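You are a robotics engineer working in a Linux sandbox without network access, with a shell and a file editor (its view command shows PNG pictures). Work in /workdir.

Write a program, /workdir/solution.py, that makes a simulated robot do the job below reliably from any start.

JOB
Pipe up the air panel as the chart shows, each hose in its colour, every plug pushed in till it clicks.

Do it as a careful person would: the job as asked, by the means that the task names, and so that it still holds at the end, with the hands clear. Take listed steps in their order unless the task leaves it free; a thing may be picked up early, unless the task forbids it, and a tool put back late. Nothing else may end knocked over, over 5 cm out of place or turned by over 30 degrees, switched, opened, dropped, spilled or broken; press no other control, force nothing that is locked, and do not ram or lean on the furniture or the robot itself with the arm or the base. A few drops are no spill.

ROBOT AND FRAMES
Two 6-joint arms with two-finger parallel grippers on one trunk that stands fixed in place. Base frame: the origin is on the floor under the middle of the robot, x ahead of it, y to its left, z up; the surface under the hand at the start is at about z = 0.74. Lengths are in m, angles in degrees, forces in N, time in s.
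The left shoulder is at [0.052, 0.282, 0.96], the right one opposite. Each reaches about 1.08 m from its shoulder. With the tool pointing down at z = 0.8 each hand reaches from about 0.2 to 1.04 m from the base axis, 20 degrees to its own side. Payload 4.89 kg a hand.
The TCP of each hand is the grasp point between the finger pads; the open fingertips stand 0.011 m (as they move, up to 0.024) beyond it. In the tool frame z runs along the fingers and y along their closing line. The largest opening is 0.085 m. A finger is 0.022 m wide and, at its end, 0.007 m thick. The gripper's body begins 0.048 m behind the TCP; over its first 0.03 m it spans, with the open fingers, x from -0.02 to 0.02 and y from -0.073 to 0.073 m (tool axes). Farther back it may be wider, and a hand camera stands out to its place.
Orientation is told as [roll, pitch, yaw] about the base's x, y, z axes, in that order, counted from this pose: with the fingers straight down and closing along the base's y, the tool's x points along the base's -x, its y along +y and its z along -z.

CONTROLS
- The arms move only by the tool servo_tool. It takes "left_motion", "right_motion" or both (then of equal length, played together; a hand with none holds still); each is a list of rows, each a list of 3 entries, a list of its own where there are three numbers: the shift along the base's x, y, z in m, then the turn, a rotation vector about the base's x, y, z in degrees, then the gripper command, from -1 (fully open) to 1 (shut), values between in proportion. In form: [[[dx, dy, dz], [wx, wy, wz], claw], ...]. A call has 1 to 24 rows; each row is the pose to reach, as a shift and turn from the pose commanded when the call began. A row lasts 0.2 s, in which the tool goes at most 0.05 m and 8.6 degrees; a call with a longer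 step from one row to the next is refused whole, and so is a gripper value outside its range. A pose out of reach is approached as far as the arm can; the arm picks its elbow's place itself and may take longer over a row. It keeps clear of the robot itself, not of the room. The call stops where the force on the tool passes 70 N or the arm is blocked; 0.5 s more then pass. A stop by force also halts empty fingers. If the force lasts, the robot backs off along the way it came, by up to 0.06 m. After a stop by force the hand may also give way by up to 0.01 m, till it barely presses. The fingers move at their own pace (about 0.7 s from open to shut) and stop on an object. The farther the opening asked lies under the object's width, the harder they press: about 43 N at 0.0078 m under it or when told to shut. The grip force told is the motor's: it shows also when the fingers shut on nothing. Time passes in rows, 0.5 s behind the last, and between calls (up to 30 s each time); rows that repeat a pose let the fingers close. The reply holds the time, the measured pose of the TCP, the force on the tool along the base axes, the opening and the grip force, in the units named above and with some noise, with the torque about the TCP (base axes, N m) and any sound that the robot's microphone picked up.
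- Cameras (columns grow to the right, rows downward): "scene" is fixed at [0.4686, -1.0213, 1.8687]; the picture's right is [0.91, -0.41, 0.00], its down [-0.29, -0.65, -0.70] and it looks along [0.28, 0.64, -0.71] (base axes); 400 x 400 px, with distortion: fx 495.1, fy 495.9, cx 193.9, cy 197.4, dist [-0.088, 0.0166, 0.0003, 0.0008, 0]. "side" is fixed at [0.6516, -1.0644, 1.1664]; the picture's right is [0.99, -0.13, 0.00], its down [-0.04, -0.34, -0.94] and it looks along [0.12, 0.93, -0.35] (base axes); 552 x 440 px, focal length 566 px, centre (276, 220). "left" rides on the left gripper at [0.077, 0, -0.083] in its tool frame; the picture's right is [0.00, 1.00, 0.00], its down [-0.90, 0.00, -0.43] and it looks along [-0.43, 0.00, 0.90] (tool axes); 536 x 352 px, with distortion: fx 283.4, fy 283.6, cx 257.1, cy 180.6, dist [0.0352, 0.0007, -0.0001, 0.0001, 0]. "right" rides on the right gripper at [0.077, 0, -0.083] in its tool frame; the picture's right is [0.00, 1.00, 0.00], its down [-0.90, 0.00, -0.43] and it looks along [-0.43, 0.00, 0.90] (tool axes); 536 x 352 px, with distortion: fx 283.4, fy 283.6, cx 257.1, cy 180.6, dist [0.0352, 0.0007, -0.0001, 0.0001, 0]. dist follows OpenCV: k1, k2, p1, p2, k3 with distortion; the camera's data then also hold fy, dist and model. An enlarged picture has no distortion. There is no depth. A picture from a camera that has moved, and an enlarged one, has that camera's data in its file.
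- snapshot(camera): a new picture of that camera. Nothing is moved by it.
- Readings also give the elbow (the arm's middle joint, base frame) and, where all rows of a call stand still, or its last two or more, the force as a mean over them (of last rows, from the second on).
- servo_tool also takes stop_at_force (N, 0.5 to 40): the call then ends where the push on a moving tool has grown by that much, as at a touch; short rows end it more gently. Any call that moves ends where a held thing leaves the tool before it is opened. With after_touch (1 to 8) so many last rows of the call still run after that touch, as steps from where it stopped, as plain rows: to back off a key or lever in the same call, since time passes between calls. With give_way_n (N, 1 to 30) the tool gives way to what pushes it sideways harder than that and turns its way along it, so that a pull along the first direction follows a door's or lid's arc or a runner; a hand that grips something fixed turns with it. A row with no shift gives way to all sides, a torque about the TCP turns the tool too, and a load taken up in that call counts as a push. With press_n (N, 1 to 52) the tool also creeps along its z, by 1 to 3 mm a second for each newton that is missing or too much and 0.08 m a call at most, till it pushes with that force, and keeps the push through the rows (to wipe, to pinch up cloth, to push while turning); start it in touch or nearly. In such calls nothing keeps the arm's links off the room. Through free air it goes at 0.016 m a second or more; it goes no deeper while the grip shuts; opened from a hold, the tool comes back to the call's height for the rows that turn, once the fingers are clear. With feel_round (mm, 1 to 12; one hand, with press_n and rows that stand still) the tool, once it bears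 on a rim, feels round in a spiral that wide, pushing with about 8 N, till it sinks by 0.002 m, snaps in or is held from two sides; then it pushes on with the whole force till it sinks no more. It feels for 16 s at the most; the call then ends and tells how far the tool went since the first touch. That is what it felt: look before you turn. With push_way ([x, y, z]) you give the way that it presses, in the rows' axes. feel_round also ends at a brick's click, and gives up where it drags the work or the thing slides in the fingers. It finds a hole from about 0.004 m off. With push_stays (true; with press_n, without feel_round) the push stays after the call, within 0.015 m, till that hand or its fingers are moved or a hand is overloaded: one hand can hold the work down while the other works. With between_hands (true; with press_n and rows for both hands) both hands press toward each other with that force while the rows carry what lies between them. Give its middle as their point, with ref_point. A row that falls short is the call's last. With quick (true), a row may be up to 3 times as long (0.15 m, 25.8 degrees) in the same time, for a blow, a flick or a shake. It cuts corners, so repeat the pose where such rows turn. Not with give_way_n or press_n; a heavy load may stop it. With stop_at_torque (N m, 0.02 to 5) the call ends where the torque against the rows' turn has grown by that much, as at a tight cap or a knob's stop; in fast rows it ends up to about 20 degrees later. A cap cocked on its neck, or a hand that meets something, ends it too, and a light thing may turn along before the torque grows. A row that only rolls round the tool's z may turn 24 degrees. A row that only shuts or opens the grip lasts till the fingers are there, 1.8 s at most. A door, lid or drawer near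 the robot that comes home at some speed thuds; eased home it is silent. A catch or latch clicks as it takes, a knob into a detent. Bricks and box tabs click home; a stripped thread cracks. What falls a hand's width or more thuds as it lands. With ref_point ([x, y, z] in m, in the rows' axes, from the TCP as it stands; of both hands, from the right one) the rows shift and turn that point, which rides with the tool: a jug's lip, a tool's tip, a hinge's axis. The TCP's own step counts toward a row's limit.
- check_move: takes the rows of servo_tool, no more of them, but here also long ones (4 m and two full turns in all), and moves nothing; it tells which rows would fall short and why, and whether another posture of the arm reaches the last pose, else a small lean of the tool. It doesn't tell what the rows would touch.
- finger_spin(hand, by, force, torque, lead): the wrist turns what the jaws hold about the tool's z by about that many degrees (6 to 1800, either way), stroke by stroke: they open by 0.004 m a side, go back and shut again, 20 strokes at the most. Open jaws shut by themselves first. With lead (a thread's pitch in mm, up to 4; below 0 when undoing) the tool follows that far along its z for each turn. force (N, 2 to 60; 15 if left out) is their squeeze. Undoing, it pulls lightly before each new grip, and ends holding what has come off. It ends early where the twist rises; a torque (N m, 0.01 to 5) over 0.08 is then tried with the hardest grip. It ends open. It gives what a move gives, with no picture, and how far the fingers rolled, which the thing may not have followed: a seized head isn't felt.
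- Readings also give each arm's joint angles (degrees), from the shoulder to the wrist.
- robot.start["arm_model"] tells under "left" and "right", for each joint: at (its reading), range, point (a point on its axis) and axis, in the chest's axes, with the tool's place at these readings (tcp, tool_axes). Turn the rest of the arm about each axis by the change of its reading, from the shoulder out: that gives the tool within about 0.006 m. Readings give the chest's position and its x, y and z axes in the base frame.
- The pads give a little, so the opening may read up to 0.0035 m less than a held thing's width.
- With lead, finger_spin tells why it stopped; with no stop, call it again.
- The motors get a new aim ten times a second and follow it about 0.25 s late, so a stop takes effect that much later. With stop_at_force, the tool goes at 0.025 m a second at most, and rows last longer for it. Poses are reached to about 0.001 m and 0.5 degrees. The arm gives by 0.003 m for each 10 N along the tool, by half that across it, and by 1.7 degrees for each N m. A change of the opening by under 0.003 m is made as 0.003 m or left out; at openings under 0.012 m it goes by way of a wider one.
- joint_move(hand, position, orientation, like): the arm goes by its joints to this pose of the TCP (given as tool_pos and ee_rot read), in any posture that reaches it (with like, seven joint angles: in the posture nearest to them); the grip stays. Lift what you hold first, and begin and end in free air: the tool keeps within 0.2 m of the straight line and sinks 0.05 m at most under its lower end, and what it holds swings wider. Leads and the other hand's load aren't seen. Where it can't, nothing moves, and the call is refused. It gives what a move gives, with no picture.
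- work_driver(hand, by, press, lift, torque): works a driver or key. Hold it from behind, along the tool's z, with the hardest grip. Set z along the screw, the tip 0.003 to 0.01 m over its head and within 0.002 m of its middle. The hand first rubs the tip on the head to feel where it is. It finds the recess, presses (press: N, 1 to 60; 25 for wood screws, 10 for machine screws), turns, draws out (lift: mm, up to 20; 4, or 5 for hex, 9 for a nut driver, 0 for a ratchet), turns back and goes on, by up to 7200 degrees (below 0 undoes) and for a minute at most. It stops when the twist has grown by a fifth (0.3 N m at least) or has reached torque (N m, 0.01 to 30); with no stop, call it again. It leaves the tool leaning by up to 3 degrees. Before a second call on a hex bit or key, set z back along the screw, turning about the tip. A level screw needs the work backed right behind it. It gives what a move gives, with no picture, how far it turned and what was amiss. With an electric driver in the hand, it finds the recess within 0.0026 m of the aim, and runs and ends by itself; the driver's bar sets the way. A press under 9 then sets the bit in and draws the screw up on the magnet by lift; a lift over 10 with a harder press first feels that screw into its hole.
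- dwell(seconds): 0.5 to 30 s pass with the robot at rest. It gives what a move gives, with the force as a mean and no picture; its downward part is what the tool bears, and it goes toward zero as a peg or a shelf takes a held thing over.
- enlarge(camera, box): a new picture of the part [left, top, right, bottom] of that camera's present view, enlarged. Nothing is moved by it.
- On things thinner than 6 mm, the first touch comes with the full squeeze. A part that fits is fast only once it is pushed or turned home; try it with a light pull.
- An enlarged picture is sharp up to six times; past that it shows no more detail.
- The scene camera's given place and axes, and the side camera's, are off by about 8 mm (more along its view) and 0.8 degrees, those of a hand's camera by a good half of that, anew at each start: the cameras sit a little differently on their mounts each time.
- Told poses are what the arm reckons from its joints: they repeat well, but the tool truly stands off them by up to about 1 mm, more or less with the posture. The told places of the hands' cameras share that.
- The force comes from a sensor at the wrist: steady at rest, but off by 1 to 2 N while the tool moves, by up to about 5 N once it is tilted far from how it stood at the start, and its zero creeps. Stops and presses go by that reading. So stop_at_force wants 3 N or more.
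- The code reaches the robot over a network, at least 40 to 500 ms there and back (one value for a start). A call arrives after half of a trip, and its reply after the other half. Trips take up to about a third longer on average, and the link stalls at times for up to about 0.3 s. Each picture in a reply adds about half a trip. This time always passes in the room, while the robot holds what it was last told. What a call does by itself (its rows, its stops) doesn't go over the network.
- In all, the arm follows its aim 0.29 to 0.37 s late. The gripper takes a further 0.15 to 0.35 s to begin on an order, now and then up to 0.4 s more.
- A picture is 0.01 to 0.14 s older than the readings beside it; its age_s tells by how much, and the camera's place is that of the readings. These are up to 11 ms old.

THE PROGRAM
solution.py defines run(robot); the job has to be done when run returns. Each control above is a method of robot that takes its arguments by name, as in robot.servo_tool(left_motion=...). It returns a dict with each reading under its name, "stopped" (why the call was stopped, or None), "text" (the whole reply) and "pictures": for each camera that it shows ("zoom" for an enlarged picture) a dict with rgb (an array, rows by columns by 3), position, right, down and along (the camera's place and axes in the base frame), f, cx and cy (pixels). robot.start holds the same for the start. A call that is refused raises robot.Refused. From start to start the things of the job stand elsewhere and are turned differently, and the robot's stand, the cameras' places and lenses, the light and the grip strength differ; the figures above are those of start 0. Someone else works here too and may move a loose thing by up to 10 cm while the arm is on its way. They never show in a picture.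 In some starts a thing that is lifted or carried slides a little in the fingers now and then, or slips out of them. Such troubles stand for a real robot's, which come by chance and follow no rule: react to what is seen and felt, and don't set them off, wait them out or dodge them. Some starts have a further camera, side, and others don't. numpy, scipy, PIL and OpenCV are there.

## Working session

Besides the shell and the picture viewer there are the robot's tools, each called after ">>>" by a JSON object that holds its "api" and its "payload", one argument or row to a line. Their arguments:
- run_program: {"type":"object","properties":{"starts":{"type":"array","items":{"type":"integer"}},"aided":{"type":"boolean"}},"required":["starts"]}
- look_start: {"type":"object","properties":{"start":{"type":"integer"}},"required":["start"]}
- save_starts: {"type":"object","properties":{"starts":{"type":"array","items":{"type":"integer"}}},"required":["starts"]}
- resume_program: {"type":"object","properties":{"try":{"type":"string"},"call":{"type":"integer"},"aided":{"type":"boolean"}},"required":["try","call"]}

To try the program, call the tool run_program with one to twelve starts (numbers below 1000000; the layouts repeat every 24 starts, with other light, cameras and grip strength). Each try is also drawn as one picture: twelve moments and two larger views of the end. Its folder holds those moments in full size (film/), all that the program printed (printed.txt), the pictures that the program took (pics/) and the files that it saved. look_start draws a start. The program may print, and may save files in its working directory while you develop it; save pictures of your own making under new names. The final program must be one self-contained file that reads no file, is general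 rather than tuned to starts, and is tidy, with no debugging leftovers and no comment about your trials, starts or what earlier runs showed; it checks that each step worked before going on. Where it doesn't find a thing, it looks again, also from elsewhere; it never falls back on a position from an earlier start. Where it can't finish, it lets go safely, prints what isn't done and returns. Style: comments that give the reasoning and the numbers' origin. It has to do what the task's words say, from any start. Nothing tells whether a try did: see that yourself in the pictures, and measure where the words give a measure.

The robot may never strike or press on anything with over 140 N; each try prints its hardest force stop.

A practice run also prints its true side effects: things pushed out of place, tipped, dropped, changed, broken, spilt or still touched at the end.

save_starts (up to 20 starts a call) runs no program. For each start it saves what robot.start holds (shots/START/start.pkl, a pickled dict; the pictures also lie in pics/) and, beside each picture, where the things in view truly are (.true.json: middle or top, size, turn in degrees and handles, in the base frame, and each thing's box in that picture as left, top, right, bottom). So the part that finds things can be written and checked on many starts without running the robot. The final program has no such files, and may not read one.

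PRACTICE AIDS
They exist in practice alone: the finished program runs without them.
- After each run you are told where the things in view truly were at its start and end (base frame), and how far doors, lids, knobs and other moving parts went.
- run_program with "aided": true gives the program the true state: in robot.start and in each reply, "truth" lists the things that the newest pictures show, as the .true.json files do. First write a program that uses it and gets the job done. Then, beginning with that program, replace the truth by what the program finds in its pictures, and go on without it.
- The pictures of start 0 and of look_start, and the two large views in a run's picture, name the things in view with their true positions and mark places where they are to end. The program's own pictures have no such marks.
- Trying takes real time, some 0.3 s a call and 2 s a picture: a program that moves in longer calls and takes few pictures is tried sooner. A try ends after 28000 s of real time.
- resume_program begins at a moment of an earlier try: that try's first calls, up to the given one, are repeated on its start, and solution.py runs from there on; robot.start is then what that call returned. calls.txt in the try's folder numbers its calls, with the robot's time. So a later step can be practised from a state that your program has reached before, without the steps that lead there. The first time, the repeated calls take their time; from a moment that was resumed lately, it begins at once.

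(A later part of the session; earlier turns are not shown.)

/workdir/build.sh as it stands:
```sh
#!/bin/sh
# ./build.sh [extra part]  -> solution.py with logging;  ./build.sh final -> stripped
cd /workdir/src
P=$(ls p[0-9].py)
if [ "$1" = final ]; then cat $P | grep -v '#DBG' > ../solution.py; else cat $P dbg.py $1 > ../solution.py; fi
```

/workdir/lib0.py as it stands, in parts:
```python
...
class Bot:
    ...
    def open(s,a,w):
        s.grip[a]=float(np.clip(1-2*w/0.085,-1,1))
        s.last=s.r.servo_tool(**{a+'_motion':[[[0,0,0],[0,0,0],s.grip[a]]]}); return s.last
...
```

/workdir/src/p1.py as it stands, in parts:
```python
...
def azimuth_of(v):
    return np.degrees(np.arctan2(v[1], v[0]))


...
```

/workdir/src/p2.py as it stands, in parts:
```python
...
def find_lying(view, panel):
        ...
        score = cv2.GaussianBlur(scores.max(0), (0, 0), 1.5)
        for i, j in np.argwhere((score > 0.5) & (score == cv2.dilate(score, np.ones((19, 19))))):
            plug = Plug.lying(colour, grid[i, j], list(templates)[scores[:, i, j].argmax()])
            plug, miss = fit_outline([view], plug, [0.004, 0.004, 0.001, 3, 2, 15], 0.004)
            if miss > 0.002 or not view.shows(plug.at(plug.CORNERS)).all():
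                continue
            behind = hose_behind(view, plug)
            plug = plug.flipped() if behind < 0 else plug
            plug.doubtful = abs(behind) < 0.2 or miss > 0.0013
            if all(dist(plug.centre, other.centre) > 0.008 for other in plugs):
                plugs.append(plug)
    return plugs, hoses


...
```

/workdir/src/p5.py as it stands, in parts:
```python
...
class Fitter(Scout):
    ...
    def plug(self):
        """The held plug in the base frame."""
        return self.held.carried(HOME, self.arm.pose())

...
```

```bash
cd /workdir; cat src/p3.py src/p4.py src/dbg.py
```

```text
# ---------------------------------------------------------------------------------------------
# One arm: its moves, its fingers and its camera
# ---------------------------------------------------------------------------------------------

class Arm:
    ROW_SHIFT, ROW_TURN = 0.048, 8.2    # just under what one row may do
    FULL_OPENING = 0.085

    def __init__(self, robot, name):
        self.robot, self.name = robot, name
        self.side = 1 if name == "left" else -1
        self.linkage = Linkage(robot.start, name)
        self.reading = robot.start
        self.aim = self.pose()
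        self.opening = self.FULL_OPENING
        self.fix = np.zeros(6)
        self.lens = robot.start["pictures"][name]
        told, (p, axes) = View(self.lens), self.pose()
        self.mount = axes.T @ (told.position - p), axes.T @ told.axes

    def pose(self):
        rolled = Rotation.from_euler("xyz", self.reading[self.name + "_ee_rot"], degrees=True)
        return np.array(self.reading[self.name + "_tool_pos"]), rolled.as_matrix() @ slanted(0, 0)

    def joints(self):
        return np.delete(self.reading[self.name + "_joint angles"], 2)

    def width(self):
        return self.reading[self.name + "_width"]

    def force(self):
        return np.array(self.reading.get(self.name + "_mean force", self.reading[self.name + "_force"]))

    def heard(self):
        return str(self.reading.get("heard", ""))

    def servo(self, poses, **options):
        """One call of servo_tool through these poses; tells why it stopped, or None."""
        claw = float(np.clip(1 - 2 * self.opening / self.FULL_OPENING, -1, 1))
        rows = [[(p - self.aim[0]).tolist(), turn_between(self.aim[1], axes).tolist(), claw]
                for p, axes in poses]
        self.reading = self.robot.servo_tool(**{self.name + "_motion": rows}, **options)
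        stopped = self.reading["stopped"]
        # Rows count from the pose last commanded, which a stop sets back to where the tool is.
        self.aim = self.pose() if stopped else poses[-1]
        log(self, len(rows), options)  #DBG
        return stopped

    def follow(self, way, pace=1.0, **options):
        """Go through the poses of a way, cut into rows; tells why it stopped, or None."""
        def length(a, b):
            return max(dist(a[0], b[0]) / self.ROW_SHIFT,
                       np.linalg.norm(turn_between(a[1], b[1])) / self.ROW_TURN) / pace

        way = [self.aim] + list(way)
        marks = np.cumsum([0] + [length(a, b) + 1e-6 for a, b in zip(way, way[1:])])
        poses = []
        for at in np.linspace(0, marks[-1], int(marks[-1]) + 2)[1:]:
            k = min(np.searchsorted(marks, at), len(way) - 1)
            poses.append(blend(way[k - 1], way[k], (at - marks[k - 1]) / (marks[k] - marks[k - 1])))
        for part in np.array_split(np.arange(len(poses)), (len(poses) + 23) // 24):
            stopped = self.servo([poses[k] for k in part], **options)
            if stopped:
                return stopped
        return None

    def go(self, way, pace=1.0):
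        """Like follow, for a way that should be free: any stop is a setback."""
        stopped = self.follow(way, pace)
        if stopped:
            raise Setback(f"the {self.name} arm was stopped: {stopped}")
        if dist(self.pose()[0], self.aim[0]) > 0.0025:
            self.aim = self.pose()

    def grip(self, opening):
        self.opening = opening
        self.servo([self.aim])

    def camera(self, pose=None):
        """A view without a new picture: where the camera is, or would be at this pose."""
        p, axes = pose or self.pose()
        right, down, along = (axes @ self.mount[1]).T
        told = dict(self.lens, position=p + axes @ self.mount[0], right=right, down=down, along=along)
        return View(told, self.fix)

    def facing(self, axes, target, distance):
        """The pose with these axes that has the target in the part of the picture that is free
        of fingers, 14 degrees above its middle."""
        sight = self.mount[1] @ [0, -np.sin(np.radians(14)), np.cos(np.radians(14))]
        return target - axes @ (self.mount[0] + sight * distance), axes

    def look(self, points, border=0.0):
        """An enlarged picture that holds these points with a border round them."""
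        camera = self.camera()
        points = np.atleast_2d(points)
        pixels, pad = camera.project(points), border * camera.scale(points)[:, None]
        low, high = (pixels - pad).min(0), (pixels + pad).max(0)
        low, high = np.clip(low, 0, camera.size), np.clip(high, 0, camera.size)
        # The box gets the picture's shape; past six times an enlargement shows no more.
        half = camera.size * np.clip(np.max((high - low) / camera.size), 1 / 6, 1) / 2
        middle = np.clip((low + high) / 2, half, camera.size - half)
        box = np.concatenate([middle - half, middle + half]).round().astype(int).tolist()
        reply = self.robot.enlarge(camera=self.name, box=box)
        view = View(reply["pictures"]["zoom"], self.fix)
        keep(self, view, reply)  #DBG
        return view

    def snapshot(self):
        reply = self.robot.snapshot(camera=self.name)
        view = View(reply["pictures"][self.name], self.fix)
        keep(self, view, reply)  #DBG
        return view


# ---------------------------------------------------------------------------------------------
# Keeping clear of things, and choosing a grasp
# ---------------------------------------------------------------------------------------------

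PAD_HALF = 0.011    # half a finger's width, given with the robot
PAD_END = 0.024     # how far the nearly shut fingertips stand beyond the TCP, likewise
PAD_THICK = 0.007
ARCH_H = 0.21       # how high a fitted hose may stand over the bench


def hand_spheres(opening):
    """Spheres (x, y, z, radius; tool axes) that fill the hand, sized from pictures of it."""
    half = opening / 2
    finger = [(x, half + PAD_THICK / 2, z, 0.004) for x in (-0.007, 0.007) for z in (0.020, 0.012, 0.004, -0.004)]
    finger += [(0, half + 0.010, -0.022, 0.013), (0, half + 0.012, -0.042, 0.017),
               (0, 0.035 + 0.3 * half, -0.060, 0.020), (0, 0.045, -0.080, 0.020)]
    body = [(0, 0, z, 0.042) for z in (-0.10, -0.13, -0.16)] + [(0, 0, z, 0.05) for z in (-0.19, -0.24)]
    camera = [(0.084, 0, -0.098, 0.024), (0.055, 0, -0.120, 0.015), (-0.043, 0, -0.106, 0.022)]
    return np.concatenate([finger, np.array(finger) * [1, -1, 1, 1], body, camera])


def box_gap(points, low, high):
    """Distance from points to boxes; below 0 inside."""
    out = np.maximum(low - points, points - high)
    return np.linalg.norm(np.maximum(out, 0), axis=-1) + np.minimum(out.max(-1), 0)


class Room:
    """What is known of the bench: the panel, the chart, and which ports hold which colour."""
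    # Bench and plate count as this much lower, so that fingertips that just touch them have as
    # much clearance as is asked of everything else.
    SINK = 0.004

    def __init__(self):
        self.panel = self.chart = None
        self.filled = {}

    def gap(self, points, but=None):
        """Distance from each point to the nearest hard thing, leaving out the port but."""
        if self.panel is None:
            return points[..., 2] - BENCH_Z - ARCH_H
        local = self.panel.local(points)
        boxes = np.array(FIXTURES + [PLATE + (PLATE_H - self.SINK,)])
        low = np.column_stack([boxes[:, 0], boxes[:, 2], -np.ones(len(boxes))])
        gaps = [local[..., 2] + self.SINK, box_gap(local[..., None, :], low, boxes[:, [1, 3, 4]]).min(-1)]
        for key, place in PORTS.items():
            if key != but:
                top = PORT_H + (BODY_HALF + TAIL if key in self.filled else 0)
                polar = np.stack([dist(local[..., :2], place), local[..., 2]], -1)
                gaps.append(box_gap(polar, -1, np.array([RING_R + 0.001, top])))
        if self.chart:
            # The board, with 0.15 behind it for its prop.
            half = Chart.WIDTH / 2
            gaps.append(box_gap((points - self.chart.origin) @ self.chart.axes,
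                                np.array([0, -half, 0]), np.array([0.15, half, Chart.HEIGHT])))
        return np.min(gaps, axis=0)

    def clearance(self, arm, joints, opening, but=None):
        """For rows of joint angles, how near the arm and its hand come to anything."""
        tcp, axes, limb = arm.linkage.forward(joints)
        spheres = hand_spheres(opening)
        centres = tcp[:, None] + spheres[:, :3] @ axes.transpose(0, 2, 1)
        return np.minimum((self.gap(centres, but) - spheres[:, 3]).min(1), self.gap(limb).min(1) - 0.05)

    def room_at(self, arm, pose, opening, spare=0.0, but=None):
        """The clearance at a pose; -1 if the arm can't get there."""
        joints = arm.linkage.inverse(pose, spare)
        return -1.0 if joints is None else self.clearance(arm, joints, opening, but)[0]

    def veiled(self, view):
        return hide_fixed(view, self.panel, self.chart, self.filled)


def between_pads(plug, width):
    """A plug (in tool axes) as jaws of this width must hold it: square to their closing line,
    and across its flats (13 mm) or its corners (15 mm)."""
    axis, closing = unit(plug.axis * [1, 0, 1]), np.array([0.0, 1.0, 0.0])
    axes = np.stack([axis, closing, np.cross(axis, closing)], 1) @ turn([1, 0, 0], 30 * (width < 0.0141))
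    return Plug(plug.colour, plug.centre * [1, 0, 1], axes)


class Grasp:
    """A way to take a loose plug from its two sides.

    twist is the hand's azimuth from the way the hose leaves, and tilt the hand's as for a level
    plug. With little twist and the hand leaning back over the hose by about 45 degrees, the plug
    can go straight to its port. Any other grasp only serves to shift it. A plug that lies askew
    is turned by the closing jaws. play is the room beside each pad, and over keeps the
    fingertips higher.
    """

    def __init__(self, plug, floor, twist, tilt, play, over):
        self.plug, self.twist, self.tilt = plug, twist, tilt
        skew = np.radians(abs((twist + 90) % 180 - 90))
        self.opening = 2 * (BODY_R * np.cos(skew) + BODY_HALF * np.sin(skew) + play)
        self.direct = abs(twist) <= 20 and tilt <= -32 and not over
        self.azimuth = azimuth_of(-plug.axis) + twist
        axes = slanted(self.azimuth, tilt)
        # The fingertips' lowest part goes beside the body's middle, 6 mm under its axis. For
        # plugging in it goes 4 mm farther back, so that no finger reaches past the body.
        p = 0.004 * self.direct * level(self.azimuth) - axes @ [PAD_HALF * np.clip(tilt / 45, -1, 1), 0, PAD_END]
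        p[2] = over - 0.006 - self.lowest(axes)
        pitch = turn(np.cross(UP, plug.axis), plug.pitch())
        p, axes = plug.centre + pitch @ p, pitch @ axes
        p[2] = max(p[2], floor + 0.0005 - self.lowest(axes))
        self.pose, self.up = (p, axes), pitch @ UP

    @staticmethod
    def lowest(axes):
        return min((axes @ [x, 0, PAD_END])[2] for x in (-PAD_HALF, PAD_HALF))

    def backed(self, distance):
        return self.pose[0] + distance * self.up, self.pose[1]

    def caught(self, clutter, margin):
        """How many of these points the fingers would come down on or sweep up."""
        x, y, z = ((clutter - self.pose[0]) @ self.pose[1]).T
        return np.sum((np.abs(x) < PAD_HALF + margin) & (z < PAD_END + margin)
                      & (np.abs(y) < self.opening / 2 + PAD_THICK + margin))


def clutter_round(plug, plugs, hoses):
    """Points on top of whatever else lies near a plug."""
    points = [np.zeros((0, 3))]
    for colour, hose in hoses.items():
        along, aside, _ = ((hose - plug.centre) @ plug.axes).T
        own = (np.abs(aside) < 0.013) & (along < 0.02) & (colour == plug.colour)
        points.append(hose[~own] + UP * HOSE_R)
    shape = [[x, y, 0.003] for x in np.linspace(-BODY_HALF, BODY_HALF, 7) for y in (-BODY_R, 0, BODY_R)]
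    shape += [[x, 0, 0.003] for x in (-TAIL, -0.017, 0.018, TIP)]
    for other in plugs:
        if other.colour != plug.colour or dist(other.centre, plug.centre) > 0.013:
            points.append(Plug.lying(other.colour, other.centre, azimuth_of(other.axis)).at(shape))
    points = np.concatenate(points)
    return points[dist(points, plug.centre) < 0.06]


def best_grasp(arm, room, plug, clutter):
    """The cheapest grasp of a plug that the arm can make, and its cost; (inf, None) if none.

    Shifting a plug first costs 3; grazing a neighbour costs less than that, catching it more.
    """
    options, floor = [], room.panel.floor(plug.centre)
    for twist, tilt, play, over in itertools.product(
            [t + flip for t in (0, 10, -10, 20, -20, 32, -32, 45, -45) for flip in (0, 180)],
            (-45, -40, -33, -20, 0, 15, 30), (0.005, 0.0025), (0, 2 * HOSE_R)):
        # Fingertips that stay over a neighbour hose only grip well if they stand upright.
        if not over or tilt == 0:
            grasp = Grasp(plug, floor, twist, tilt, play, over)
            cost = 0.04 * abs((twist + 90) % 180 - 90) + 0.5 * (play < 0.004) + 1.5 * (over > 0)
            cost += 0.06 * (tilt + 45) if grasp.direct else 3 + 0.01 * abs(tilt + 10)
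            options.append((cost, grasp))
    best = np.inf, None
    for cost, grasp in sorted(options, key=lambda option: option[0]):
        if cost >= best[0]:
            break
        gap = min(room.room_at(arm, grasp.backed(d), grasp.opening, 1) for d in (0, 0.03))
        if gap > 0.003:
            hit, near = grasp.caught(clutter, 0), grasp.caught(clutter, 0.0015)
            cost += 4 * min(hit / 3, 1) + 0.1 * hit + 0.7 * min(near / 3, 1)
            cost += 0.5 * (arm.linkage.inverse(grasp.pose, 4) is None)
            best = min(best, (cost, grasp), key=lambda option: option[0])
    return best


_N = [0]
TAG = ['']
_T = [0.0]
np.set_printoptions(precision=4, suppress=True, linewidth=200)
def note(*a):
    with open('log.txt', 'a') as f: print(f'[{_T[0]:.1f}]', *a, file=f)
def log(arm, n, options):
    r = arm.reading; _T[0] = r['time']
    note(f"   {arm.name[0]} n={n} {options or ''} p={r[arm.name+'_tool_pos']} q={np.round(arm.joints()).astype(int).tolist()} F={arm.force().round(1).tolist()} w={arm.width()} {r.get('heard','')} {(r['stopped'] or '')[:160]}")
def keep(arm, view, reply):
    _N[0] += 1
    view.n = _N[0]
    pickle.dump(dict(picture=view.picture, fix=arm.fix, pose=arm.pose(), arm=arm.name, tag=TAG[0], width=arm.width(), mount=arm.mount, time=arm.reading['time'], truth=reply.get('truth')), open(f"k{_N[0]:03d}.pkl", "wb"))
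    note(f"   pic k{_N[0]:03d} {TAG[0]}")
def dump(**k):
    with open('dump.pkl', 'ab') as f: pickle.dump(dict(k, n=_N[0], time=_T[0]), f)
def pl(p): return p.colour, p.centre, p.axes
def watch_side(arm, tag):
    TAG[0] = tag
    cam = 'scene'
    v = View(arm.robot.start['pictures'][cam]); c = v.project(arm.pose()[0] * [1, 1, 0] + [0, 0, .85]); h = 65
    c = np.clip(c, h, v.size - h)
    r = arm.robot.enlarge(camera=cam, box=[int(x) for x in (*(c - h), *(c + h))]); keep(arm, View(r['pictures']['zoom']), r)
```

```bash
cd /workdir; sed -n 1,330p src/p5.py
```

```text
# ---------------------------------------------------------------------------------------------
# One arm getting about and looking round
# ---------------------------------------------------------------------------------------------

def straight(start, end):
    """Poses 2 cm apart along the straight way from start to end."""
    count = int(dist(start[0], end[0]) / 0.02) + 1
    return [blend(start, end, (k + 1) / count) for k in range(count)]


def shifted(pose, shift):
    return pose[0] + shift, pose[1]


class Scout:
    """An arm that knows the room: it plans its ways and finds things."""

    def __init__(self, arm, room):
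        self.arm, self.room, self.side = arm, room, arm.side
        self.panel = None

    def joints_along(self, poses):
        """Joint angles from the present aim through these poses, each leg straight in the
        joints; None if a pose is out of reach."""
        marks = [self.arm.linkage.inverse(pose) for pose in poses]
        if any(mark is None for mark in marks):
            return None
        start = self.arm.linkage.inverse(self.arm.aim, -1)
        marks = [self.arm.joints() if start is None else start] + marks
        legs = [np.linspace(a, b, int(np.abs(b - a).max() / 2) + 2)[1:] for a, b in zip(marks, marks[1:])]
        return np.concatenate([marks[:1]] + legs)

    def drive(self, choices, pace=1.0):
        """Go the first of these ways that is as clear as its two ends allow, else the clearest."""
        best, most = None, 0.0
        for poses in choices:
            joints = self.joints_along(poses)
            if joints is None:
                continue
            gaps = self.room.clearance(self.arm, joints, max(self.arm.opening, self.arm.width()))
            if gaps.min() > min(0.015, gaps[0] - 0.001, gaps[-1] - 0.001):
                best = joints
                break
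            if gaps.min() > most:
                best, most = joints, gaps.min()
        if best is None:
            raise Setback(f"the {self.arm.name} arm has no clear way")
        tcp, axes, _ = self.arm.linkage.forward(best[1:])
        self.arm.go(zip(tcp, axes), pace)

    def reachable(self, pose):
        """The pose, drawn toward the arm's foot as far as it takes to be reached."""
        back = unit((self.arm.linkage.foot - pose[0]) * [1, 1, 0])
        for distance in np.arange(0, 0.3, 0.02):
            if self.arm.linkage.inverse(shifted(pose, back * distance), 1) is not None:
                return shifted(pose, back * distance)
        return pose

    def raised(self, pose, height):
        lift = (self.panel.bench if self.panel else BENCH_Z) + height - pose[0][2]
        return self.reachable(shifted(pose, UP * lift)) if lift > 0 else pose

    def travel(self, pose, hop=False):
        """Go to a pose over the top of the fitted hoses; a short hop may stay low."""
        start = self.arm.aim
        choices = []
        for height in (0,) * hop + (ARCH_H + 0.05, ARCH_H + 0.13, ARCH_H + 0.21):
            up, over = self.raised(start, height), self.raised(pose, height)
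            choices += [straight(start, up) + [over] + straight(over, pose), [up, over, pose]]
        self.drive(choices)

    def park(self):
        """Out of the other arm's way, and clear of the bench."""
        self.travel((np.array([0.45, 0.55 * self.side, 1.1]), slanted(0, 0)))

    def vantage(self, target, distance, azimuths, tilt):
        """A pose that faces the target, tilted more than asked only where reach demands it."""
        for lean, farther, azimuth in itertools.product(range(tilt, 56, 5), (1, 1.2), azimuths):
            pose = self.arm.facing(slanted(azimuth, lean), target, distance * farther)
            if self.room.room_at(self.arm, pose, self.arm.opening, 2) > 0.02:
                return pose
        return None

    def visit(self, target, distance, azimuths, tilt, hop=False):
        """Go and face a target; tells whether that could be done."""
        pose = self.vantage(target, distance, azimuths, tilt)
        if pose is not None:
            self.travel(pose, hop)
        return pose is not None

    def locate_panel(self):
        """Find the panel, and calibrate this hand's camera on its ports."""
        arm, side = self.arm, self.side
        TAG[0] = 'over'  #DBG
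        if self.room.panel:
            spots = [self.room.panel.at(0.05, 0.1 * side + v, PORT_H) for v in (0, -0.1, 0.1)]
        else:
            spots = [[x, y * side, BENCH_Z + PORT_H] for x in (0.72, 0.55, 0.88) for y in (0.15, -0.05, 0.35)]
        for spot in spots:
            if self.visit(np.array(spot), 0.42, [0], 0):
                views = [arm.snapshot()]
                panel = find_panel(views[0])
                if panel:
                    break
        else:
            raise Setback("the panel was not found")
        self.room.panel = panel
        # Views from three sides tell a shift of the mount from a turn; a near one fixes its depth.
        TAG[0] = 'cal'  #DBG
        middle = panel.at(0.05, 0.11 * side, PORT_H)
        for azimuth, tilt, distance in ((90 * side, -30, 0.32), (-80 * side, 25, 0.30), (0, 30, 0.27)):
            if self.visit(middle, distance, [panel.yaw + azimuth], tilt):
                views.append(arm.look(middle, 0.12))
        near = panel.port((side, "A"))
        if self.visit(near, 0.17, [panel.yaw], 10, hop=True):
            views.append(arm.look(near, 0.045))
        fix = arm.fix
        for within in (0.012, 0.003):
            sightings = []
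            for view, key in itertools.product([View(view.picture, fix) for view in views], PORTS):
                mouth = None if key in self.room.filled else find_mouth(view, panel.port(key), within)
                if mouth is not None:
                    sightings.append((view.picture, key, view.project(mouth)))
            if len(sightings) < 10 or len({id(picture) for picture, _, _ in sightings}) < 3:
                raise Setback("too few ports were seen to calibrate the camera")
            fix, panel, miss = calibrate(sightings, panel)
            note('cal', len(sightings), fix, panel.origin, panel.yaw, miss)  #DBG
        if miss > 0.001:
            raise Setback("the views of the panel do not agree")
        arm.fix, self.panel, self.room.panel = fix, panel, panel
        dump(kind='cal', arm=arm.name, origin=panel.origin, yaw=panel.yaw)  #DBG

    def study_chart(self):
        """Read the chart behind the panel; returns its list of (colour, port, port)."""
        TAG[0] = 'chart'  #DBG
        for v, distance in ((0, 0.55), (-0.15, 0.6), (0.15, 0.6), (0, 0.45), (-0.35, 0.6), (0.35, 0.6)):
            target = self.panel.at(0.45, v, 0.11)
            if self.visit(target, distance, [self.panel.yaw], 35):
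                found = read_chart(self.arm.snapshot(), self.panel.bench)
                found = found or read_chart(self.arm.look(target, 0.22), self.panel.bench)
                if found:
                    self.room.chart, wiring = found
                    dump(kind='chart', origin=found[0].origin, yaw=found[0].yaw)  #DBG
                    return wiring
        raise Setback("the chart could not be read")

    def scan(self, spot, distance, border):
        """A view of a spot from as steeply above as can be; None if there is no such pose."""
        self.arm.opening = Arm.FULL_OPENING     # keeps the fingers at the picture's corners
        toward = azimuth_of(spot - self.arm.linkage.foot)
        if not self.visit(spot, distance, [self.panel.yaw, toward], -10):
            return None
        return self.room.veiled(self.arm.look(spot, border))

    def examine(self, plug, sight, azimuth):
        """Measure a plug from close by. Returns it and points of what lies round it.

        Two views from 0.1 apart give its height and pitch too: it may lie on another hose, or
        be held up at the back by its own.
        """
        arm = self.arm
        arm.opening = 0.07
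        for distance in (0.2, 0.3):
            middle = self.vantage(plug.centre, distance, [azimuth, self.panel.yaw], -20)
            poses = [self.reachable(shifted(middle, d * middle[1][:, 1])) for d in (-0.05, 0.05)] if middle else []
            if poses and min(self.room.room_at(arm, pose, arm.opening) for pose in poses) > 0.012:
                break
        else:
            raise Setback("the plug can't be seen from close by")
        views = []
        for pose in poses:
            self.travel(pose, hop=bool(views))
            views.append(self.room.veiled(arm.look([plug.centre, plug.centre + 0.03 * sight], 0.048)))
        seen = pinpoint(views, plug, sight)
        if seen is None:
            raise Setback("the plug is not where it was seen")
        floor = self.panel.floor(seen.centre)
        if abs(seen.centre[2] - floor - BODY_FLAT) < 0.0015 and abs(seen.pitch()) < 4:
            seen = Plug.lying(seen.colour, [*seen.centre[:2], floor + BODY_FLAT], azimuth_of(seen.axis))
        # Seen from one side, a raised plug seems to lie beside its true place.
        view = views[-1]
        seeming = Plug.lying(seen.colour, view.at_height(view.project(seen.centre), floor + BODY_FLAT), azimuth_of(seen.axis))
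        return seen, clutter_round(seeming, *find_lying(view, self.panel))


# ---------------------------------------------------------------------------------------------
# One arm fitting hoses
# ---------------------------------------------------------------------------------------------

HOME = np.zeros(3), np.eye(3)
STEM_LEN = TIP - BODY_HALF
GRIPPED = 0.0115, 0.0165    # a body's 13 to 15 mm, with what the pads give


class Fitter(Scout):
    """An arm that takes plugs and puts them into ports."""

    def __init__(self, arm, room):
        super().__init__(arm, room)
        self.held = None    # the plug in the hand, in tool axes
        self.laid = False   # whether the hose in work was last put down beside the panel
        self.failed = []    # where taking a plug has gone wrong

    def outboard(self, u, v, height=0.0):
        """A place on this arm's half, v counted outward."""
        return self.panel.at(u, v * self.side, height)

    def trail_end(self, key):
        """Where a hose's loose end should lie once the other is in this port: outward of it, in
        line with the lane between the two rows of ports."""
        return self.outboard(0.05, abs(PORTS[key][1]) + 0.255)

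    def done_beyond(self, colour):
        """Whether the other half has its hose of this colour already."""
        return any(key[0] != self.side and held == colour for key, held in self.room.filled.items())

    # Taking a plug -----------------------------------------------------------------------------

    def choose(self, colour, spots, distance, border, rate):
        """Scan spots for the plug that is best to take; returns it, the line of sight it was
        seen on and the hand's azimuth. rate(view, plug) is the extra cost of taking a plug.

        The longer the search, the costlier a plug it settles for.
        """
        best = np.inf, None
        for spot, enough in zip(spots, itertools.chain([0.7, 4], itertools.repeat(7))):
            view = self.scan(spot, distance, border)
            plugs, hoses = find_lying(view, self.panel) if view else ([], {})
            note('scan', spot, [(p.colour, self.panel.local(p.centre).round(3).tolist(), round(azimuth_of(p.axis)), bool(p.doubtful)) for p in plugs])  #DBG
            for plug in plugs:
                extra = rate(view, plug) if plug.colour == colour else np.inf
                if extra < np.inf:
                    cost, grasp = best_grasp(self.arm, self.room, plug, clutter_round(plug, plugs, hoses))
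                    # A plug that seems out of reach among the fixtures may in fact lie on them.
                    cost = min(cost, 15) + extra + 2.5 * sum(dist(plug.centre, p) < 0.03 for p in self.failed)
                    note('option', plug.centre, round(cost, 2), grasp and (grasp.twist, grasp.tilt, grasp.direct))  #DBG
                    if cost < best[0]:
                        best = cost, (plug, unit(view.position - plug.centre),
                                      grasp.azimuth if grasp else self.panel.yaw)
            if best[0] < enough:
                break
        if best[1] is None:
            raise Setback("no plug of its colour was found")
        return best[1]

    def choose_hose(self, colour):
        """Either end of this half's loose hose of a colour."""
        def rate(view, plug):
            # A hose lies nearly straight, so its middle is half its length behind a plug. One
            # that lies on the other half is left to the other arm, unless there is no other.
            middle = self.panel.local(plug.centre - plug.axis * (HOSE_LEN / 2 + TAIL))[1] * self.side
            foreign = middle < 0 and not self.done_beyond(colour)
            return 3 * plug.doubtful + foreign * (10 - 30 * middle)

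        TAG[0] = 'survey ' + colour  #DBG
        places = [(0.24, 0.42), (0.24, 0.10), (0.02, 0.46), (0.02, 0.14), (0.42, 0.55), (0.2, 0.68), (0.2, -0.2)]
        if self.laid:
            places.insert(0, places.pop(2))
        return self.choose(colour, [self.outboard(*place) for place in places], 0.40, 0.15, rate)

    def choose_end(self, colour, anchor):
        """The loose end of the hose that hangs on the port anchor."""
        top = self.panel.port(anchor) + UP * (BODY_HALF + TAIL)

        def rate(view, plug):
            # A raised plug seems farther off than it is; 0.04 allows for that.
            if dist(plug.centre, top) > HOSE_LEN + TAIL + 0.04:
                return np.inf
            if joined(view, colour, plug.centre, top):
                return 0
            # Where the hose can't be traced, a plug near the middle may be the other half's.
            alone = self.done_beyond(colour) or self.panel.local(plug.centre)[1] * self.side > 0.17
            return 5 if alone else np.inf

        TAG[0] = 'end ' + colour  #DBG
        foot = self.panel.at(*PORTS[anchor])
        spots = [foot + 0.15 * level(self.panel.yaw + a * self.side) for a in (80, 20, -40, -100, 160)]
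        return self.choose(colour, spots, 0.38, 0.15, rate)

    def take(self, plug, sight, azimuth):
        """Grip a plug and lift it a little; tells whether it can go straight to its port."""
        arm = self.arm
        TAG[0] = 'close ' + plug.colour  #DBG
        self.failed.append(plug.centre)
        seen, clutter = self.examine(plug, sight, azimuth)
        cost, grasp = best_grasp(arm, self.room, seen, clutter)
        if grasp is None:
            raise Setback("the plug can't be reached")
        note('grasp', self.panel.local(seen.centre), round(azimuth_of(seen.axis)), round(seen.pitch()), 'moved', seen.centre - plug.centre, round(cost, 2), grasp.twist, grasp.tilt, round(grasp.opening, 3), grasp.direct)  #DBG
        dump(kind='grasp', plug=pl(seen), pose=grasp.pose)  #DBG
        arm.opening = grasp.opening
        self.travel(grasp.backed(0.03), hop=True)
        arm.go([grasp.backed(0.016)])
        arm.follow([grasp.pose], stop_at_force=5)
        note('down', arm.pose()[0] - grasp.pose[0])  #DBG
        if (arm.pose()[0] - grasp.pose[0]) @ grasp.up > 0.0055:
            raise Setback("the fingers came down on something")
        arm.grip(0)
        if not GRIPPED[0] < arm.width() < GRIPPED[1]:
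            raise Setback(f"the fingers shut to {arm.width() * 1000:.0f} mm, which is no plug")
        self.held = seen.carried(arm.pose(), HOME)
        arm.go([shifted(arm.aim, 0.02 * UP)], 0.5)
        TAG[0] = 'held'  #DBG
        self.measure(may_be_reversed=True)
        self.failed.pop()
        return self.fit_to_plug_in()

    def plug(self):
        """The held plug in the base frame."""
        return self.held.carried(HOME, self.arm.pose())

    def measure(self, may_be_reversed=False):
        """Find how the plug sits between the pads now."""
        self.held = between_pads(self.held, self.arm.width())
        prior = self.plug()
        view = self.arm.look(prior.at([[-TAIL - 0.002, 0, 0], [TIP, 0, 0]]), 0.007)
        if may_be_reversed and hose_behind(view, prior) < -0.12:
            prior = prior.flipped()
        plug, share = fit_held(view, prior)
        note('measure', round(share, 2), (plug.centre - prior.centre) @ prior.axes * 1000, turn_between(prior.axes, plug.axes) @ prior.axes, 'w', self.arm.width(), 'behind', round(hose_behind(view, plug), 2))  #DBG
        dump(kind='measure', plug=pl(plug), share=share)  #DBG
        if share < 0.35:
            raise Setback("the plug does not show between the fingers")
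        self.held = plug.carried(self.arm.pose(), HOME)

    def slant(self):
        """The angle from the fingers' direction to the held plug's, toward the camera."""
        return np.degrees(np.arctan2(self.held.axis[0], self.held.axis[2]))
```

```bash
cd /workdir; sed -n 331,610p src/p5.py
```

```text
    def fit_to_plug_in(self):
        """Whether the plug sits so that it can be pushed home: at a slant that keeps the hand
        off the panel, with the pads over enough of the body and not far past its front."""
        pad = np.array([[x, 0, PAD_END] for x in (-PAD_HALF, PAD_HALF)]) - self.held.centre
        body = self.held.centre + np.outer(np.arange(-0.0115, 0.012, 0.001), self.held.axis)
        covered_mm = np.sum((np.abs(body[:, 0]) < PAD_HALF) & (body[:, 2] < PAD_END))
        note('hold', 'slant', round(self.slant()), 'covered', covered_mm, 'past', round(((pad @ self.held.axis).max() - BODY_HALF) * 1000, 1))  #DBG
        return 28 < self.slant() < 64 and covered_mm >= 5 and (pad @ self.held.axis).max() < BODY_HALF + 0.006

    # Carrying it -------------------------------------------------------------------------------

    def heading(self):
        """The hand's azimuth, as slanted takes it."""
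        return azimuth_of(np.cross(self.arm.aim[1][:, 1], UP))

    def holding(self, azimuth, pitch, centre):
        """The pose that has the held plug's centre there, its stem pitch degrees below level and
        its hose leaving toward azimuth."""
        if self.slant() > 0:
            axes = slanted(azimuth, self.slant() - 90 + pitch)
        else:
            axes = slanted(azimuth + 180, self.slant() + 90 - pitch)
        return centre - axes @ self.held.centre, axes

    def over_port(self, azimuth, mouth, height):
        """The pose that stands the held plug with its tip so high over a port's mouth."""
        _, axes = self.holding(azimuth, 90, mouth)
        return mouth + UP * height - axes @ self.held.tip(), axes

    def approach(self, key, azimuths):
        """The first of these azimuths from which the held plug can be pushed home there."""
        azimuths = self.panel.yaw + self.side * np.array(azimuths)
        gaps = [min(self.room.room_at(self.arm, self.over_port(azimuth, self.panel.port(key), height), 0.026, 2, key)
                    for height in (-STEM_LEN, 0.06)) for azimuth in azimuths]
        note('approach', key, np.round(gaps, 4))  #DBG
        best = np.argmax(np.minimum(gaps, 0.008))
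        if gaps[best] < 0.001:
            raise Setback("the plug sits so that it can't be brought to its port")
        return azimuths[best]

    def lift_clear(self):
        """Lift the held plug till the hose's other end hangs free, and stand the hand upright."""
        start = self.arm.aim
        up = self.raised(start, 0.18)
        top = self.raised((start[0], slanted(self.heading(), 0)), 0.37)
        self.drive([straight(start, up) + [top], [up, top]], 0.7)

    def trail(self, key, azimuth):
        """Bring a hanging hose's upper plug to its port, and so lay the rest of it out.

        The hose bows over from the upright plug and hangs 0.1 ahead of it, which is allowed for
        so that its end lands in line with the lane. Dragging it in low stretches it out.
        """
        u, v = np.abs(PORTS[key])
        far = self.outboard(u - 0.04, v + 0.34) + 0.1 * (level(self.panel.yaw) - level(azimuth))
        high = self.raised((far, slanted(azimuth, 0)), 0.37)
        self.drive([[high, self.holding(azimuth, 90, far + 0.31 * UP)]], 0.7)
        watch_side(self.arm, 'hang')  #DBG
        low = PORT_H + TIP + 0.018
        way = [far + 0.23 * UP, self.outboard(u - 0.025, v + 0.27, 0.15), self.outboard(u, v + 0.16, low),
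               self.outboard(u, v, low)]
        self.drive([[self.holding(azimuth, 90, point + rise * UP) for point in way] for rise in (0, 0.05)], 0.5)

    def near_anchor(self, anchor, toward):
        """A point for the held plug that leaves the hose slack: a pull of 8 N unseats the plug
        at its other end."""
        port = self.panel.port(anchor)
        return port + 0.16 * unit((toward - port) * [1, 1, 0]) + 0.12 * UP

    def bring_round(self, anchor, key, azimuth):
        """Bring a hose's second plug over its port."""
        start = self.arm.aim
        hub = self.near_anchor(anchor, start[0])
        over = self.panel.port(key) + (TIP + 0.06) * UP
        self.drive([straight(start, shifted(start, 0.04 * UP))
                    + [self.holding(self.heading(), 40, hub + rise * UP),
                       self.holding(azimuth, 70, (hub + over) / 2 + (0.02 + rise) * UP),
                       self.holding(azimuth, 90, over)] for rise in (0, 0.04)], 0.6)

    def lay_down(self, anchor):
        """Lay the held plug where it can be taken straight to a port, its hose drawn out behind."""
        arm, start = self.arm, self.arm.aim
        if anchor is None:
            self.lift_clear()
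            spot, azimuth = self.outboard(0.0, 0.40), self.panel.yaw + 50 * self.side
            first = []
            points = [spot + out * level(azimuth) + high * UP for out, high in ((0.30, 0.35), (0.29, 0.28), (0.18, 0.14))]
        else:
            spot, azimuth = self.trail_end(anchor), self.panel.yaw - 90 * self.side
            first = straight(start, shifted(start, 0.04 * UP))
            points = [self.near_anchor(anchor, toward) for toward in (start[0], spot)]
        spot[2] = self.panel.floor(spot) + BODY_FLAT
        down = self.holding(azimuth, 0, spot)
        upright = slanted(azimuth + 180 * (self.slant() < 0), 0)
        self.drive([first + [self.reachable((point, upright)) for point in points] + [shifted(down, 0.03 * UP)]], 0.6)
        arm.follow([shifted(down, -0.002 * UP)], stop_at_force=4)
        arm.grip(0.026)
        self.held, self.laid = None, anchor is None
        arm.go([shifted(arm.aim, 0.04 * UP)], 0.6)

    # Plugging it in ----------------------------------------------------------------------------

    def line_up(self, key, azimuth):
        """Stand the held plug's tip 7 mm over the port's mouth; returns where the mouth is.

        Plug and ring are measured from one pose, so errors in the camera's place drop out.
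        """
        arm, port = self.arm, self.panel.port(key)
        TAG[0] = f'port {key}'  #DBG
        mouth = port
        arm.go([self.over_port(azimuth, mouth, 0.010)], 0.5)
        for _ in range(3):
            self.measure()
            if (not self.fit_to_plug_in()
                    or self.room.room_at(arm, self.over_port(azimuth, port, -STEM_LEN), 0.026, but=key) < 0):
                raise Setback("the plug has slid so that it can't be pushed home")
            view = arm.look(port, 0.018)
            seen, share = fit_ring(view, port)
            note('ring', (seen - port) @ turn(UP, azimuth) * 1000, round(share, 2))  #DBG
            dump(kind='ring', seen=seen, port=port, share=share, azimuth=azimuth)  #DBG
            if share > 0.5:
                # The ring's size tells its distance only about as well as the calibration does.
                sight = unit(seen - view.position)
                mouth = seen - 0.5 * sight * ((seen - port) @ sight)
            wanted = self.over_port(azimuth, mouth, 0.007)
            miss = dist(wanted[0], arm.pose()[0])
            swing = np.linalg.norm(turn_between(wanted[1], arm.pose()[1]))
            arm.go([wanted], 0.5)
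            if miss < 0.007 and swing < 7:
                break
        return mouth

    def press(self, distance):
        """Push the held plug down by at most so far; tells whether it clicked.

        The catch takes about 14 N, and push fits up to 30. Under that push the arm gives by up
        to 7 mm and a weak grip lets the plug creep, so a harder push goes a little farther.
        """
        for force, more in ((22, distance + 0.006), (34, 0.006)):
            self.arm.follow([shifted(self.arm.aim, -UP * more)], stop_at_force=force)
            note('push', force, self.plug().tip()[2] - self.panel.bench - PORT_H, self.arm.heard(), self.arm.width(), self.arm.reading[self.arm.name + '_finger_force'])  #DBG
            if "snap" in self.arm.heard():
                return True
            if self.arm.width() < GRIPPED[0]:
                break
        return False

    def push_home(self, key, azimuth):
        """Put the held plug into a port and push till it clicks."""
        arm = self.arm

        def depth():
            return mouth[2] - self.plug().tip()[2]

        for _ in range(3):
            mouth = self.line_up(key, azimuth)
            # The stem slides in for 5 mm with under 7 N; a hard push on the rim would throw it
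            # out of the fingers. So it is tried gently, and felt for if it bears on the rim.
            arm.follow([self.over_port(azimuth, mouth, -0.007)], stop_at_force=7)
            note('probe', depth(), (self.plug().tip() - mouth) @ turn(UP, azimuth) * 1000, (arm.force() @ turn(UP, azimuth)).round(1))  #DBG
            if depth() < 0.0028:
                arm.servo([arm.aim] * 2, press_n=9, push_way=[0, 0, -1], feel_round=4)
                note('felt', depth(), (self.plug().tip() - mouth) @ turn(UP, azimuth) * 1000)  #DBG
            if "snap" in arm.heard() or (depth() > 0.0028 and self.press(STEM_LEN - depth())):
                return
            if arm.width() < GRIPPED[0]:
                raise Setback("the plug slipped out of the fingers")
            arm.follow([shifted(arm.aim, UP * (depth() + 0.010))], stop_at_force=12)
        raise Setback("the plug did not click")

    def let_go(self):
        """Open a little, and draw the fingers back the way they point."""
        self.arm.grip(0.026)
        self.held = None
        self.arm.go([shifted(self.arm.aim, 0.02 * UP - 0.06 * self.arm.aim[1][:, 2])], 0.6)

    def stands_in(self, view, key, colour):
        """Whether the picture shows a plug of this colour standing in the port."""
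        points = self.panel.port(key) + np.outer(np.linspace(0.004, 0.018, 8), UP)
        return np.mean(sample(view.mask(colour), view.project(points))) > 0.6

    def plug_in(self, key, azimuth):
        colour = self.held.colour
        self.push_home(key, azimuth)
        self.room.filled[key] = colour
        self.let_go()
        TAG[0] = 'seated'  #DBG
        if not self.stands_in(self.arm.look(self.panel.port(key) + BODY_HALF * UP, 0.04), key, colour):
            note('NOT SEEN SEATED')  #DBG

    def inspect(self):
        TAG[0] = 'inspect'  #DBG
        self.arm.opening = Arm.FULL_OPENING
        self.visit(self.outboard(0.04, 0.12, PORT_H), 0.33, [self.panel.yaw], 35)
        for key in PORTS:
            if key[0] == self.side:
                TAG[0] = f'inspect {key}'  #DBG
                self.arm.look(self.panel.port(key) + BODY_HALF * UP, 0.03)

    # A whole hose ------------------------------------------------------------------------------

    def fit_first(self, colour, key):
        direct = self.take(*self.choose_hose(colour))
        self.laid = False
        if not direct:
            return self.lay_down(None)
        azimuth = self.approach(key, (0, -20, 20, -40, -60))
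        self.lift_clear()
        self.trail(key, azimuth)
        self.plug_in(key, azimuth)

    def fit_second(self, colour, anchor, key):
        if not self.take(*self.choose_end(colour, anchor)):
            return self.lay_down(anchor)
        # From the outer side, where the ports are still empty and the hose is ahead of the hand.
        azimuth = self.approach(key, (-90, -75, -105, -60, -45) if PORTS[key][0] > 0 else (-65, -50, -30, 0))
        self.bring_round(anchor, key, azimuth)
        self.plug_in(key, azimuth)

    def recover(self, anchor):
        """After a setback, get the hand empty and free."""
        arm = self.arm
        if self.held is not None and arm.width() > GRIPPED[0]:
            try:
                return self.lay_down(anchor)
            except Setback as setback:
                note('SETBACK in recovery', setback)  #DBG
                pass
        self.held = None
        arm.grip(max(0.026, arm.width()))
        arm.follow([self.reachable(shifted(arm.aim, 0.04 * UP))], 0.6)

    def fit_hose(self, colour, first, second):
        self.failed = []
        for _ in range(10):
            anchor = first if first in self.room.filled else None
            try:
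                if anchor is None:
                    self.fit_first(colour, first)
                elif second not in self.room.filled:
                    self.fit_second(colour, first, second)
                else:
                    return
            except Setback as setback:
                print(f"{colour} hose to {second[1] if anchor else first[1]}: {setback}")
                note('SETBACK', setback)  #DBG
                watch_side(self.arm, 'setback')  #DBG
                self.recover(anchor)


# ---------------------------------------------------------------------------------------------
# The job
# ---------------------------------------------------------------------------------------------

def run(robot):
    room = Room()
    fitters = [Fitter(Arm(robot, name), room) for name in ("right", "left")]
    fitters[1].park()
    wiring = None
    for fitter in fitters:
        fitter.locate_panel()
        wiring = wiring or fitter.study_chart()
        # Each hose starts in the front row, and the innermost go first, so that the hand never
        # has to reach across a fitted one.
        hoses = [(colour, *sorted(ends, key=lambda key: np.abs(PORTS[key]).tolist())) for colour, *ends in wiring]
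        for colour, first, second in sorted(hoses, key=lambda hose: abs(PORTS[hose[1]][1])):
            if first[0] == fitter.side:
                fitter.fit_hose(colour, first, second)
        fitter.inspect()
        fitter.park()
    print("filled", len(room.filled), "time", _T[0])  #DBG
```

```bash
cd /workdir; cat t14.py; python - <<'E'
import re
s=open('src/p2.py').read()
s=s.replace("plug.doubtful = abs(behind) < 0.2 or miss > 0.0013","plug.doubtful = abs(behind) < 0.2 or miss > 0.0013 or score[i, j] < 0.62\n            plug.score = score[i, j]  #DBG")
open('src/p2.py','w').write(s)
s=open('src/p5.py').read()
s=s.replace("round(azimuth_of(p.axis)), bool(p.doubtful)) for p in plugs])","round(azimuth_of(p.axis)), bool(p.doubtful), round(float(p.score), 2)) for p in plugs])")
open('src/p5.py','w').write(s)
E
./build.sh; python t14.py 2>&1 | tail -30; nproc; free -g
```

```text
from ev import *
import solution,time
solution.note=print
d='011_start0'; D=dumps(d); cal=[e for e in D if e['kind']=='cal'][0]; ch=[e for e in D if e['kind']=='chart'][0]
room=Room(); room.panel=Panel(cal['origin'],cal['yaw']); room.chart=Chart(ch['origin'],ch['yaw']); room.filled={(-1,'AIR'):'blue'}
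class Fake:
    def __init__(s,n): s.start=pickle.load(open(f'shots/{n}/start.pkl','rb'))
arm=Arm(Fake(0),'right')
for a,b in [(13,15),(35,36),(7,8),(41,42)]:
    V=[room.veiled(View(k['picture'],k['fix'])) for k in (load(f'runs/{d}/k{n:03d}.pkl') for n in (a,b))]
    pl_,ho=find_lying(V[0],room.panel); print([(p.colour,p.centre,p.doubtful) for p in pl_])
    k=load(f'runs/{d}/k{b:03d}.pkl'); p=[p for p in pl_ if p.colour in k['tag']][0]; t=time.time()
    s=pinpoint(V,p,unit(V[0].position-p.centre)); print(time.time()-t, s and (s.centre+.006*s.axis), true_plug(k,p.colour,p.centre))
    if s:
        c,g=best_grasp(arm,room,s,clutter_round(s,*find_lying(V[1],room.panel))); print(c,g and (g.twist,g.tilt,g.pose[0]), g and between_pads(s.carried(g.pose,HOME),.015).centre)
    print(joined(V[0],p.colour,p.centre,room.panel.port((-1,'AIR'))))
[('blue', array([ 0.7745, -0.2931,  0.7516]), np.True_), ('blue', array([ 0.7759, -0.3523,  0.7522]), np.False_)]
0.03592729568481445 None {'name': 'blue plug', 'centre': [0.773, -0.358, 0.766], 'size': [0.013, 0.015, 0.036], 'yaw': 127.0, 'tilt': 57, 'foot_top_z': [0.75, 0.783]}
False
[('blue', array([ 0.6929, -0.381 ,  0.7522]), np.False_), ('green', array([ 0.7857, -0.4242,  0.7463]), np.False_)]
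pinpoint [ 0.7845 -0.4246  0.7505] -91 16.1 miss 0.54 behind 0.66 fill 0.88
0.22335052490234375 [ 0.7843 -0.4304  0.7488] {'name': 'green plug', 'centre': [0.785, -0.432, 0.748], 'size': [0.013, 0.015, 0.036], 'yaw': 170.0, 'tilt': 75, 'foot_top_z': [0.734, 0.762]}
0.0 (0, -45, array([ 0.7846, -0.4172,  0.7721])) [-0.0039 -0.      0.0226]
False
[('blue', array([ 0.9065, -0.4785,  0.7462]), np.False_), ('green', array([ 0.9467, -0.538 ,  0.7462]), np.False_), ('orange', array([ 0.8545, -0.442 ,  0.7462]), np.False_)]
pinpoint [ 0.9062 -0.4778  0.7472] -89 1.1 miss 0.23 behind 0.55 fill 0.88
0.15717172622680664 [ 0.9063 -0.4838  0.747 ] {'name': 'blue plug', 'centre': [0.907, -0.485, 0.746], 'size': [0.013, 0.015, 0.036], 'yaw': 176.0, 'tilt': 90, 'foot_top_z': [0.74, 0.753]}
0.0 (0, -45, array([ 0.9059, -0.4649,  0.7662])) [-0.0039  0.      0.0226]
False
[('green', array([ 0.8376, -0.4228,  0.7461]), np.False_), ('orange', array([ 0.8534, -0.4443,  0.7463]), np.False_), ('orange', array([ 0.8621, -0.4143,  0.7459]), np.True_)]
pinpoint [ 0.8361 -0.4208  0.7509] -67 7.0 miss 0.61 behind 0.55 fill 0.88
0.20418381690979004 [ 0.8384 -0.4263  0.7501] {'name': 'green plug', 'centre': [0.839, -0.427, 0.748], 'size': [0.013, 0.015, 0.036], 'yaw': -170.0, 'tilt': 76, 'foot_top_z': [0.734, 0.762]}
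0.0 (0, -45, array([ 0.8319, -0.4109,  0.7711])) [-0.0039  0.      0.0226]
False
2
               total        used        free      shared  buff/cache   available
Mem:               3           0           3           0           0           3
Swap:              0           0           0
```

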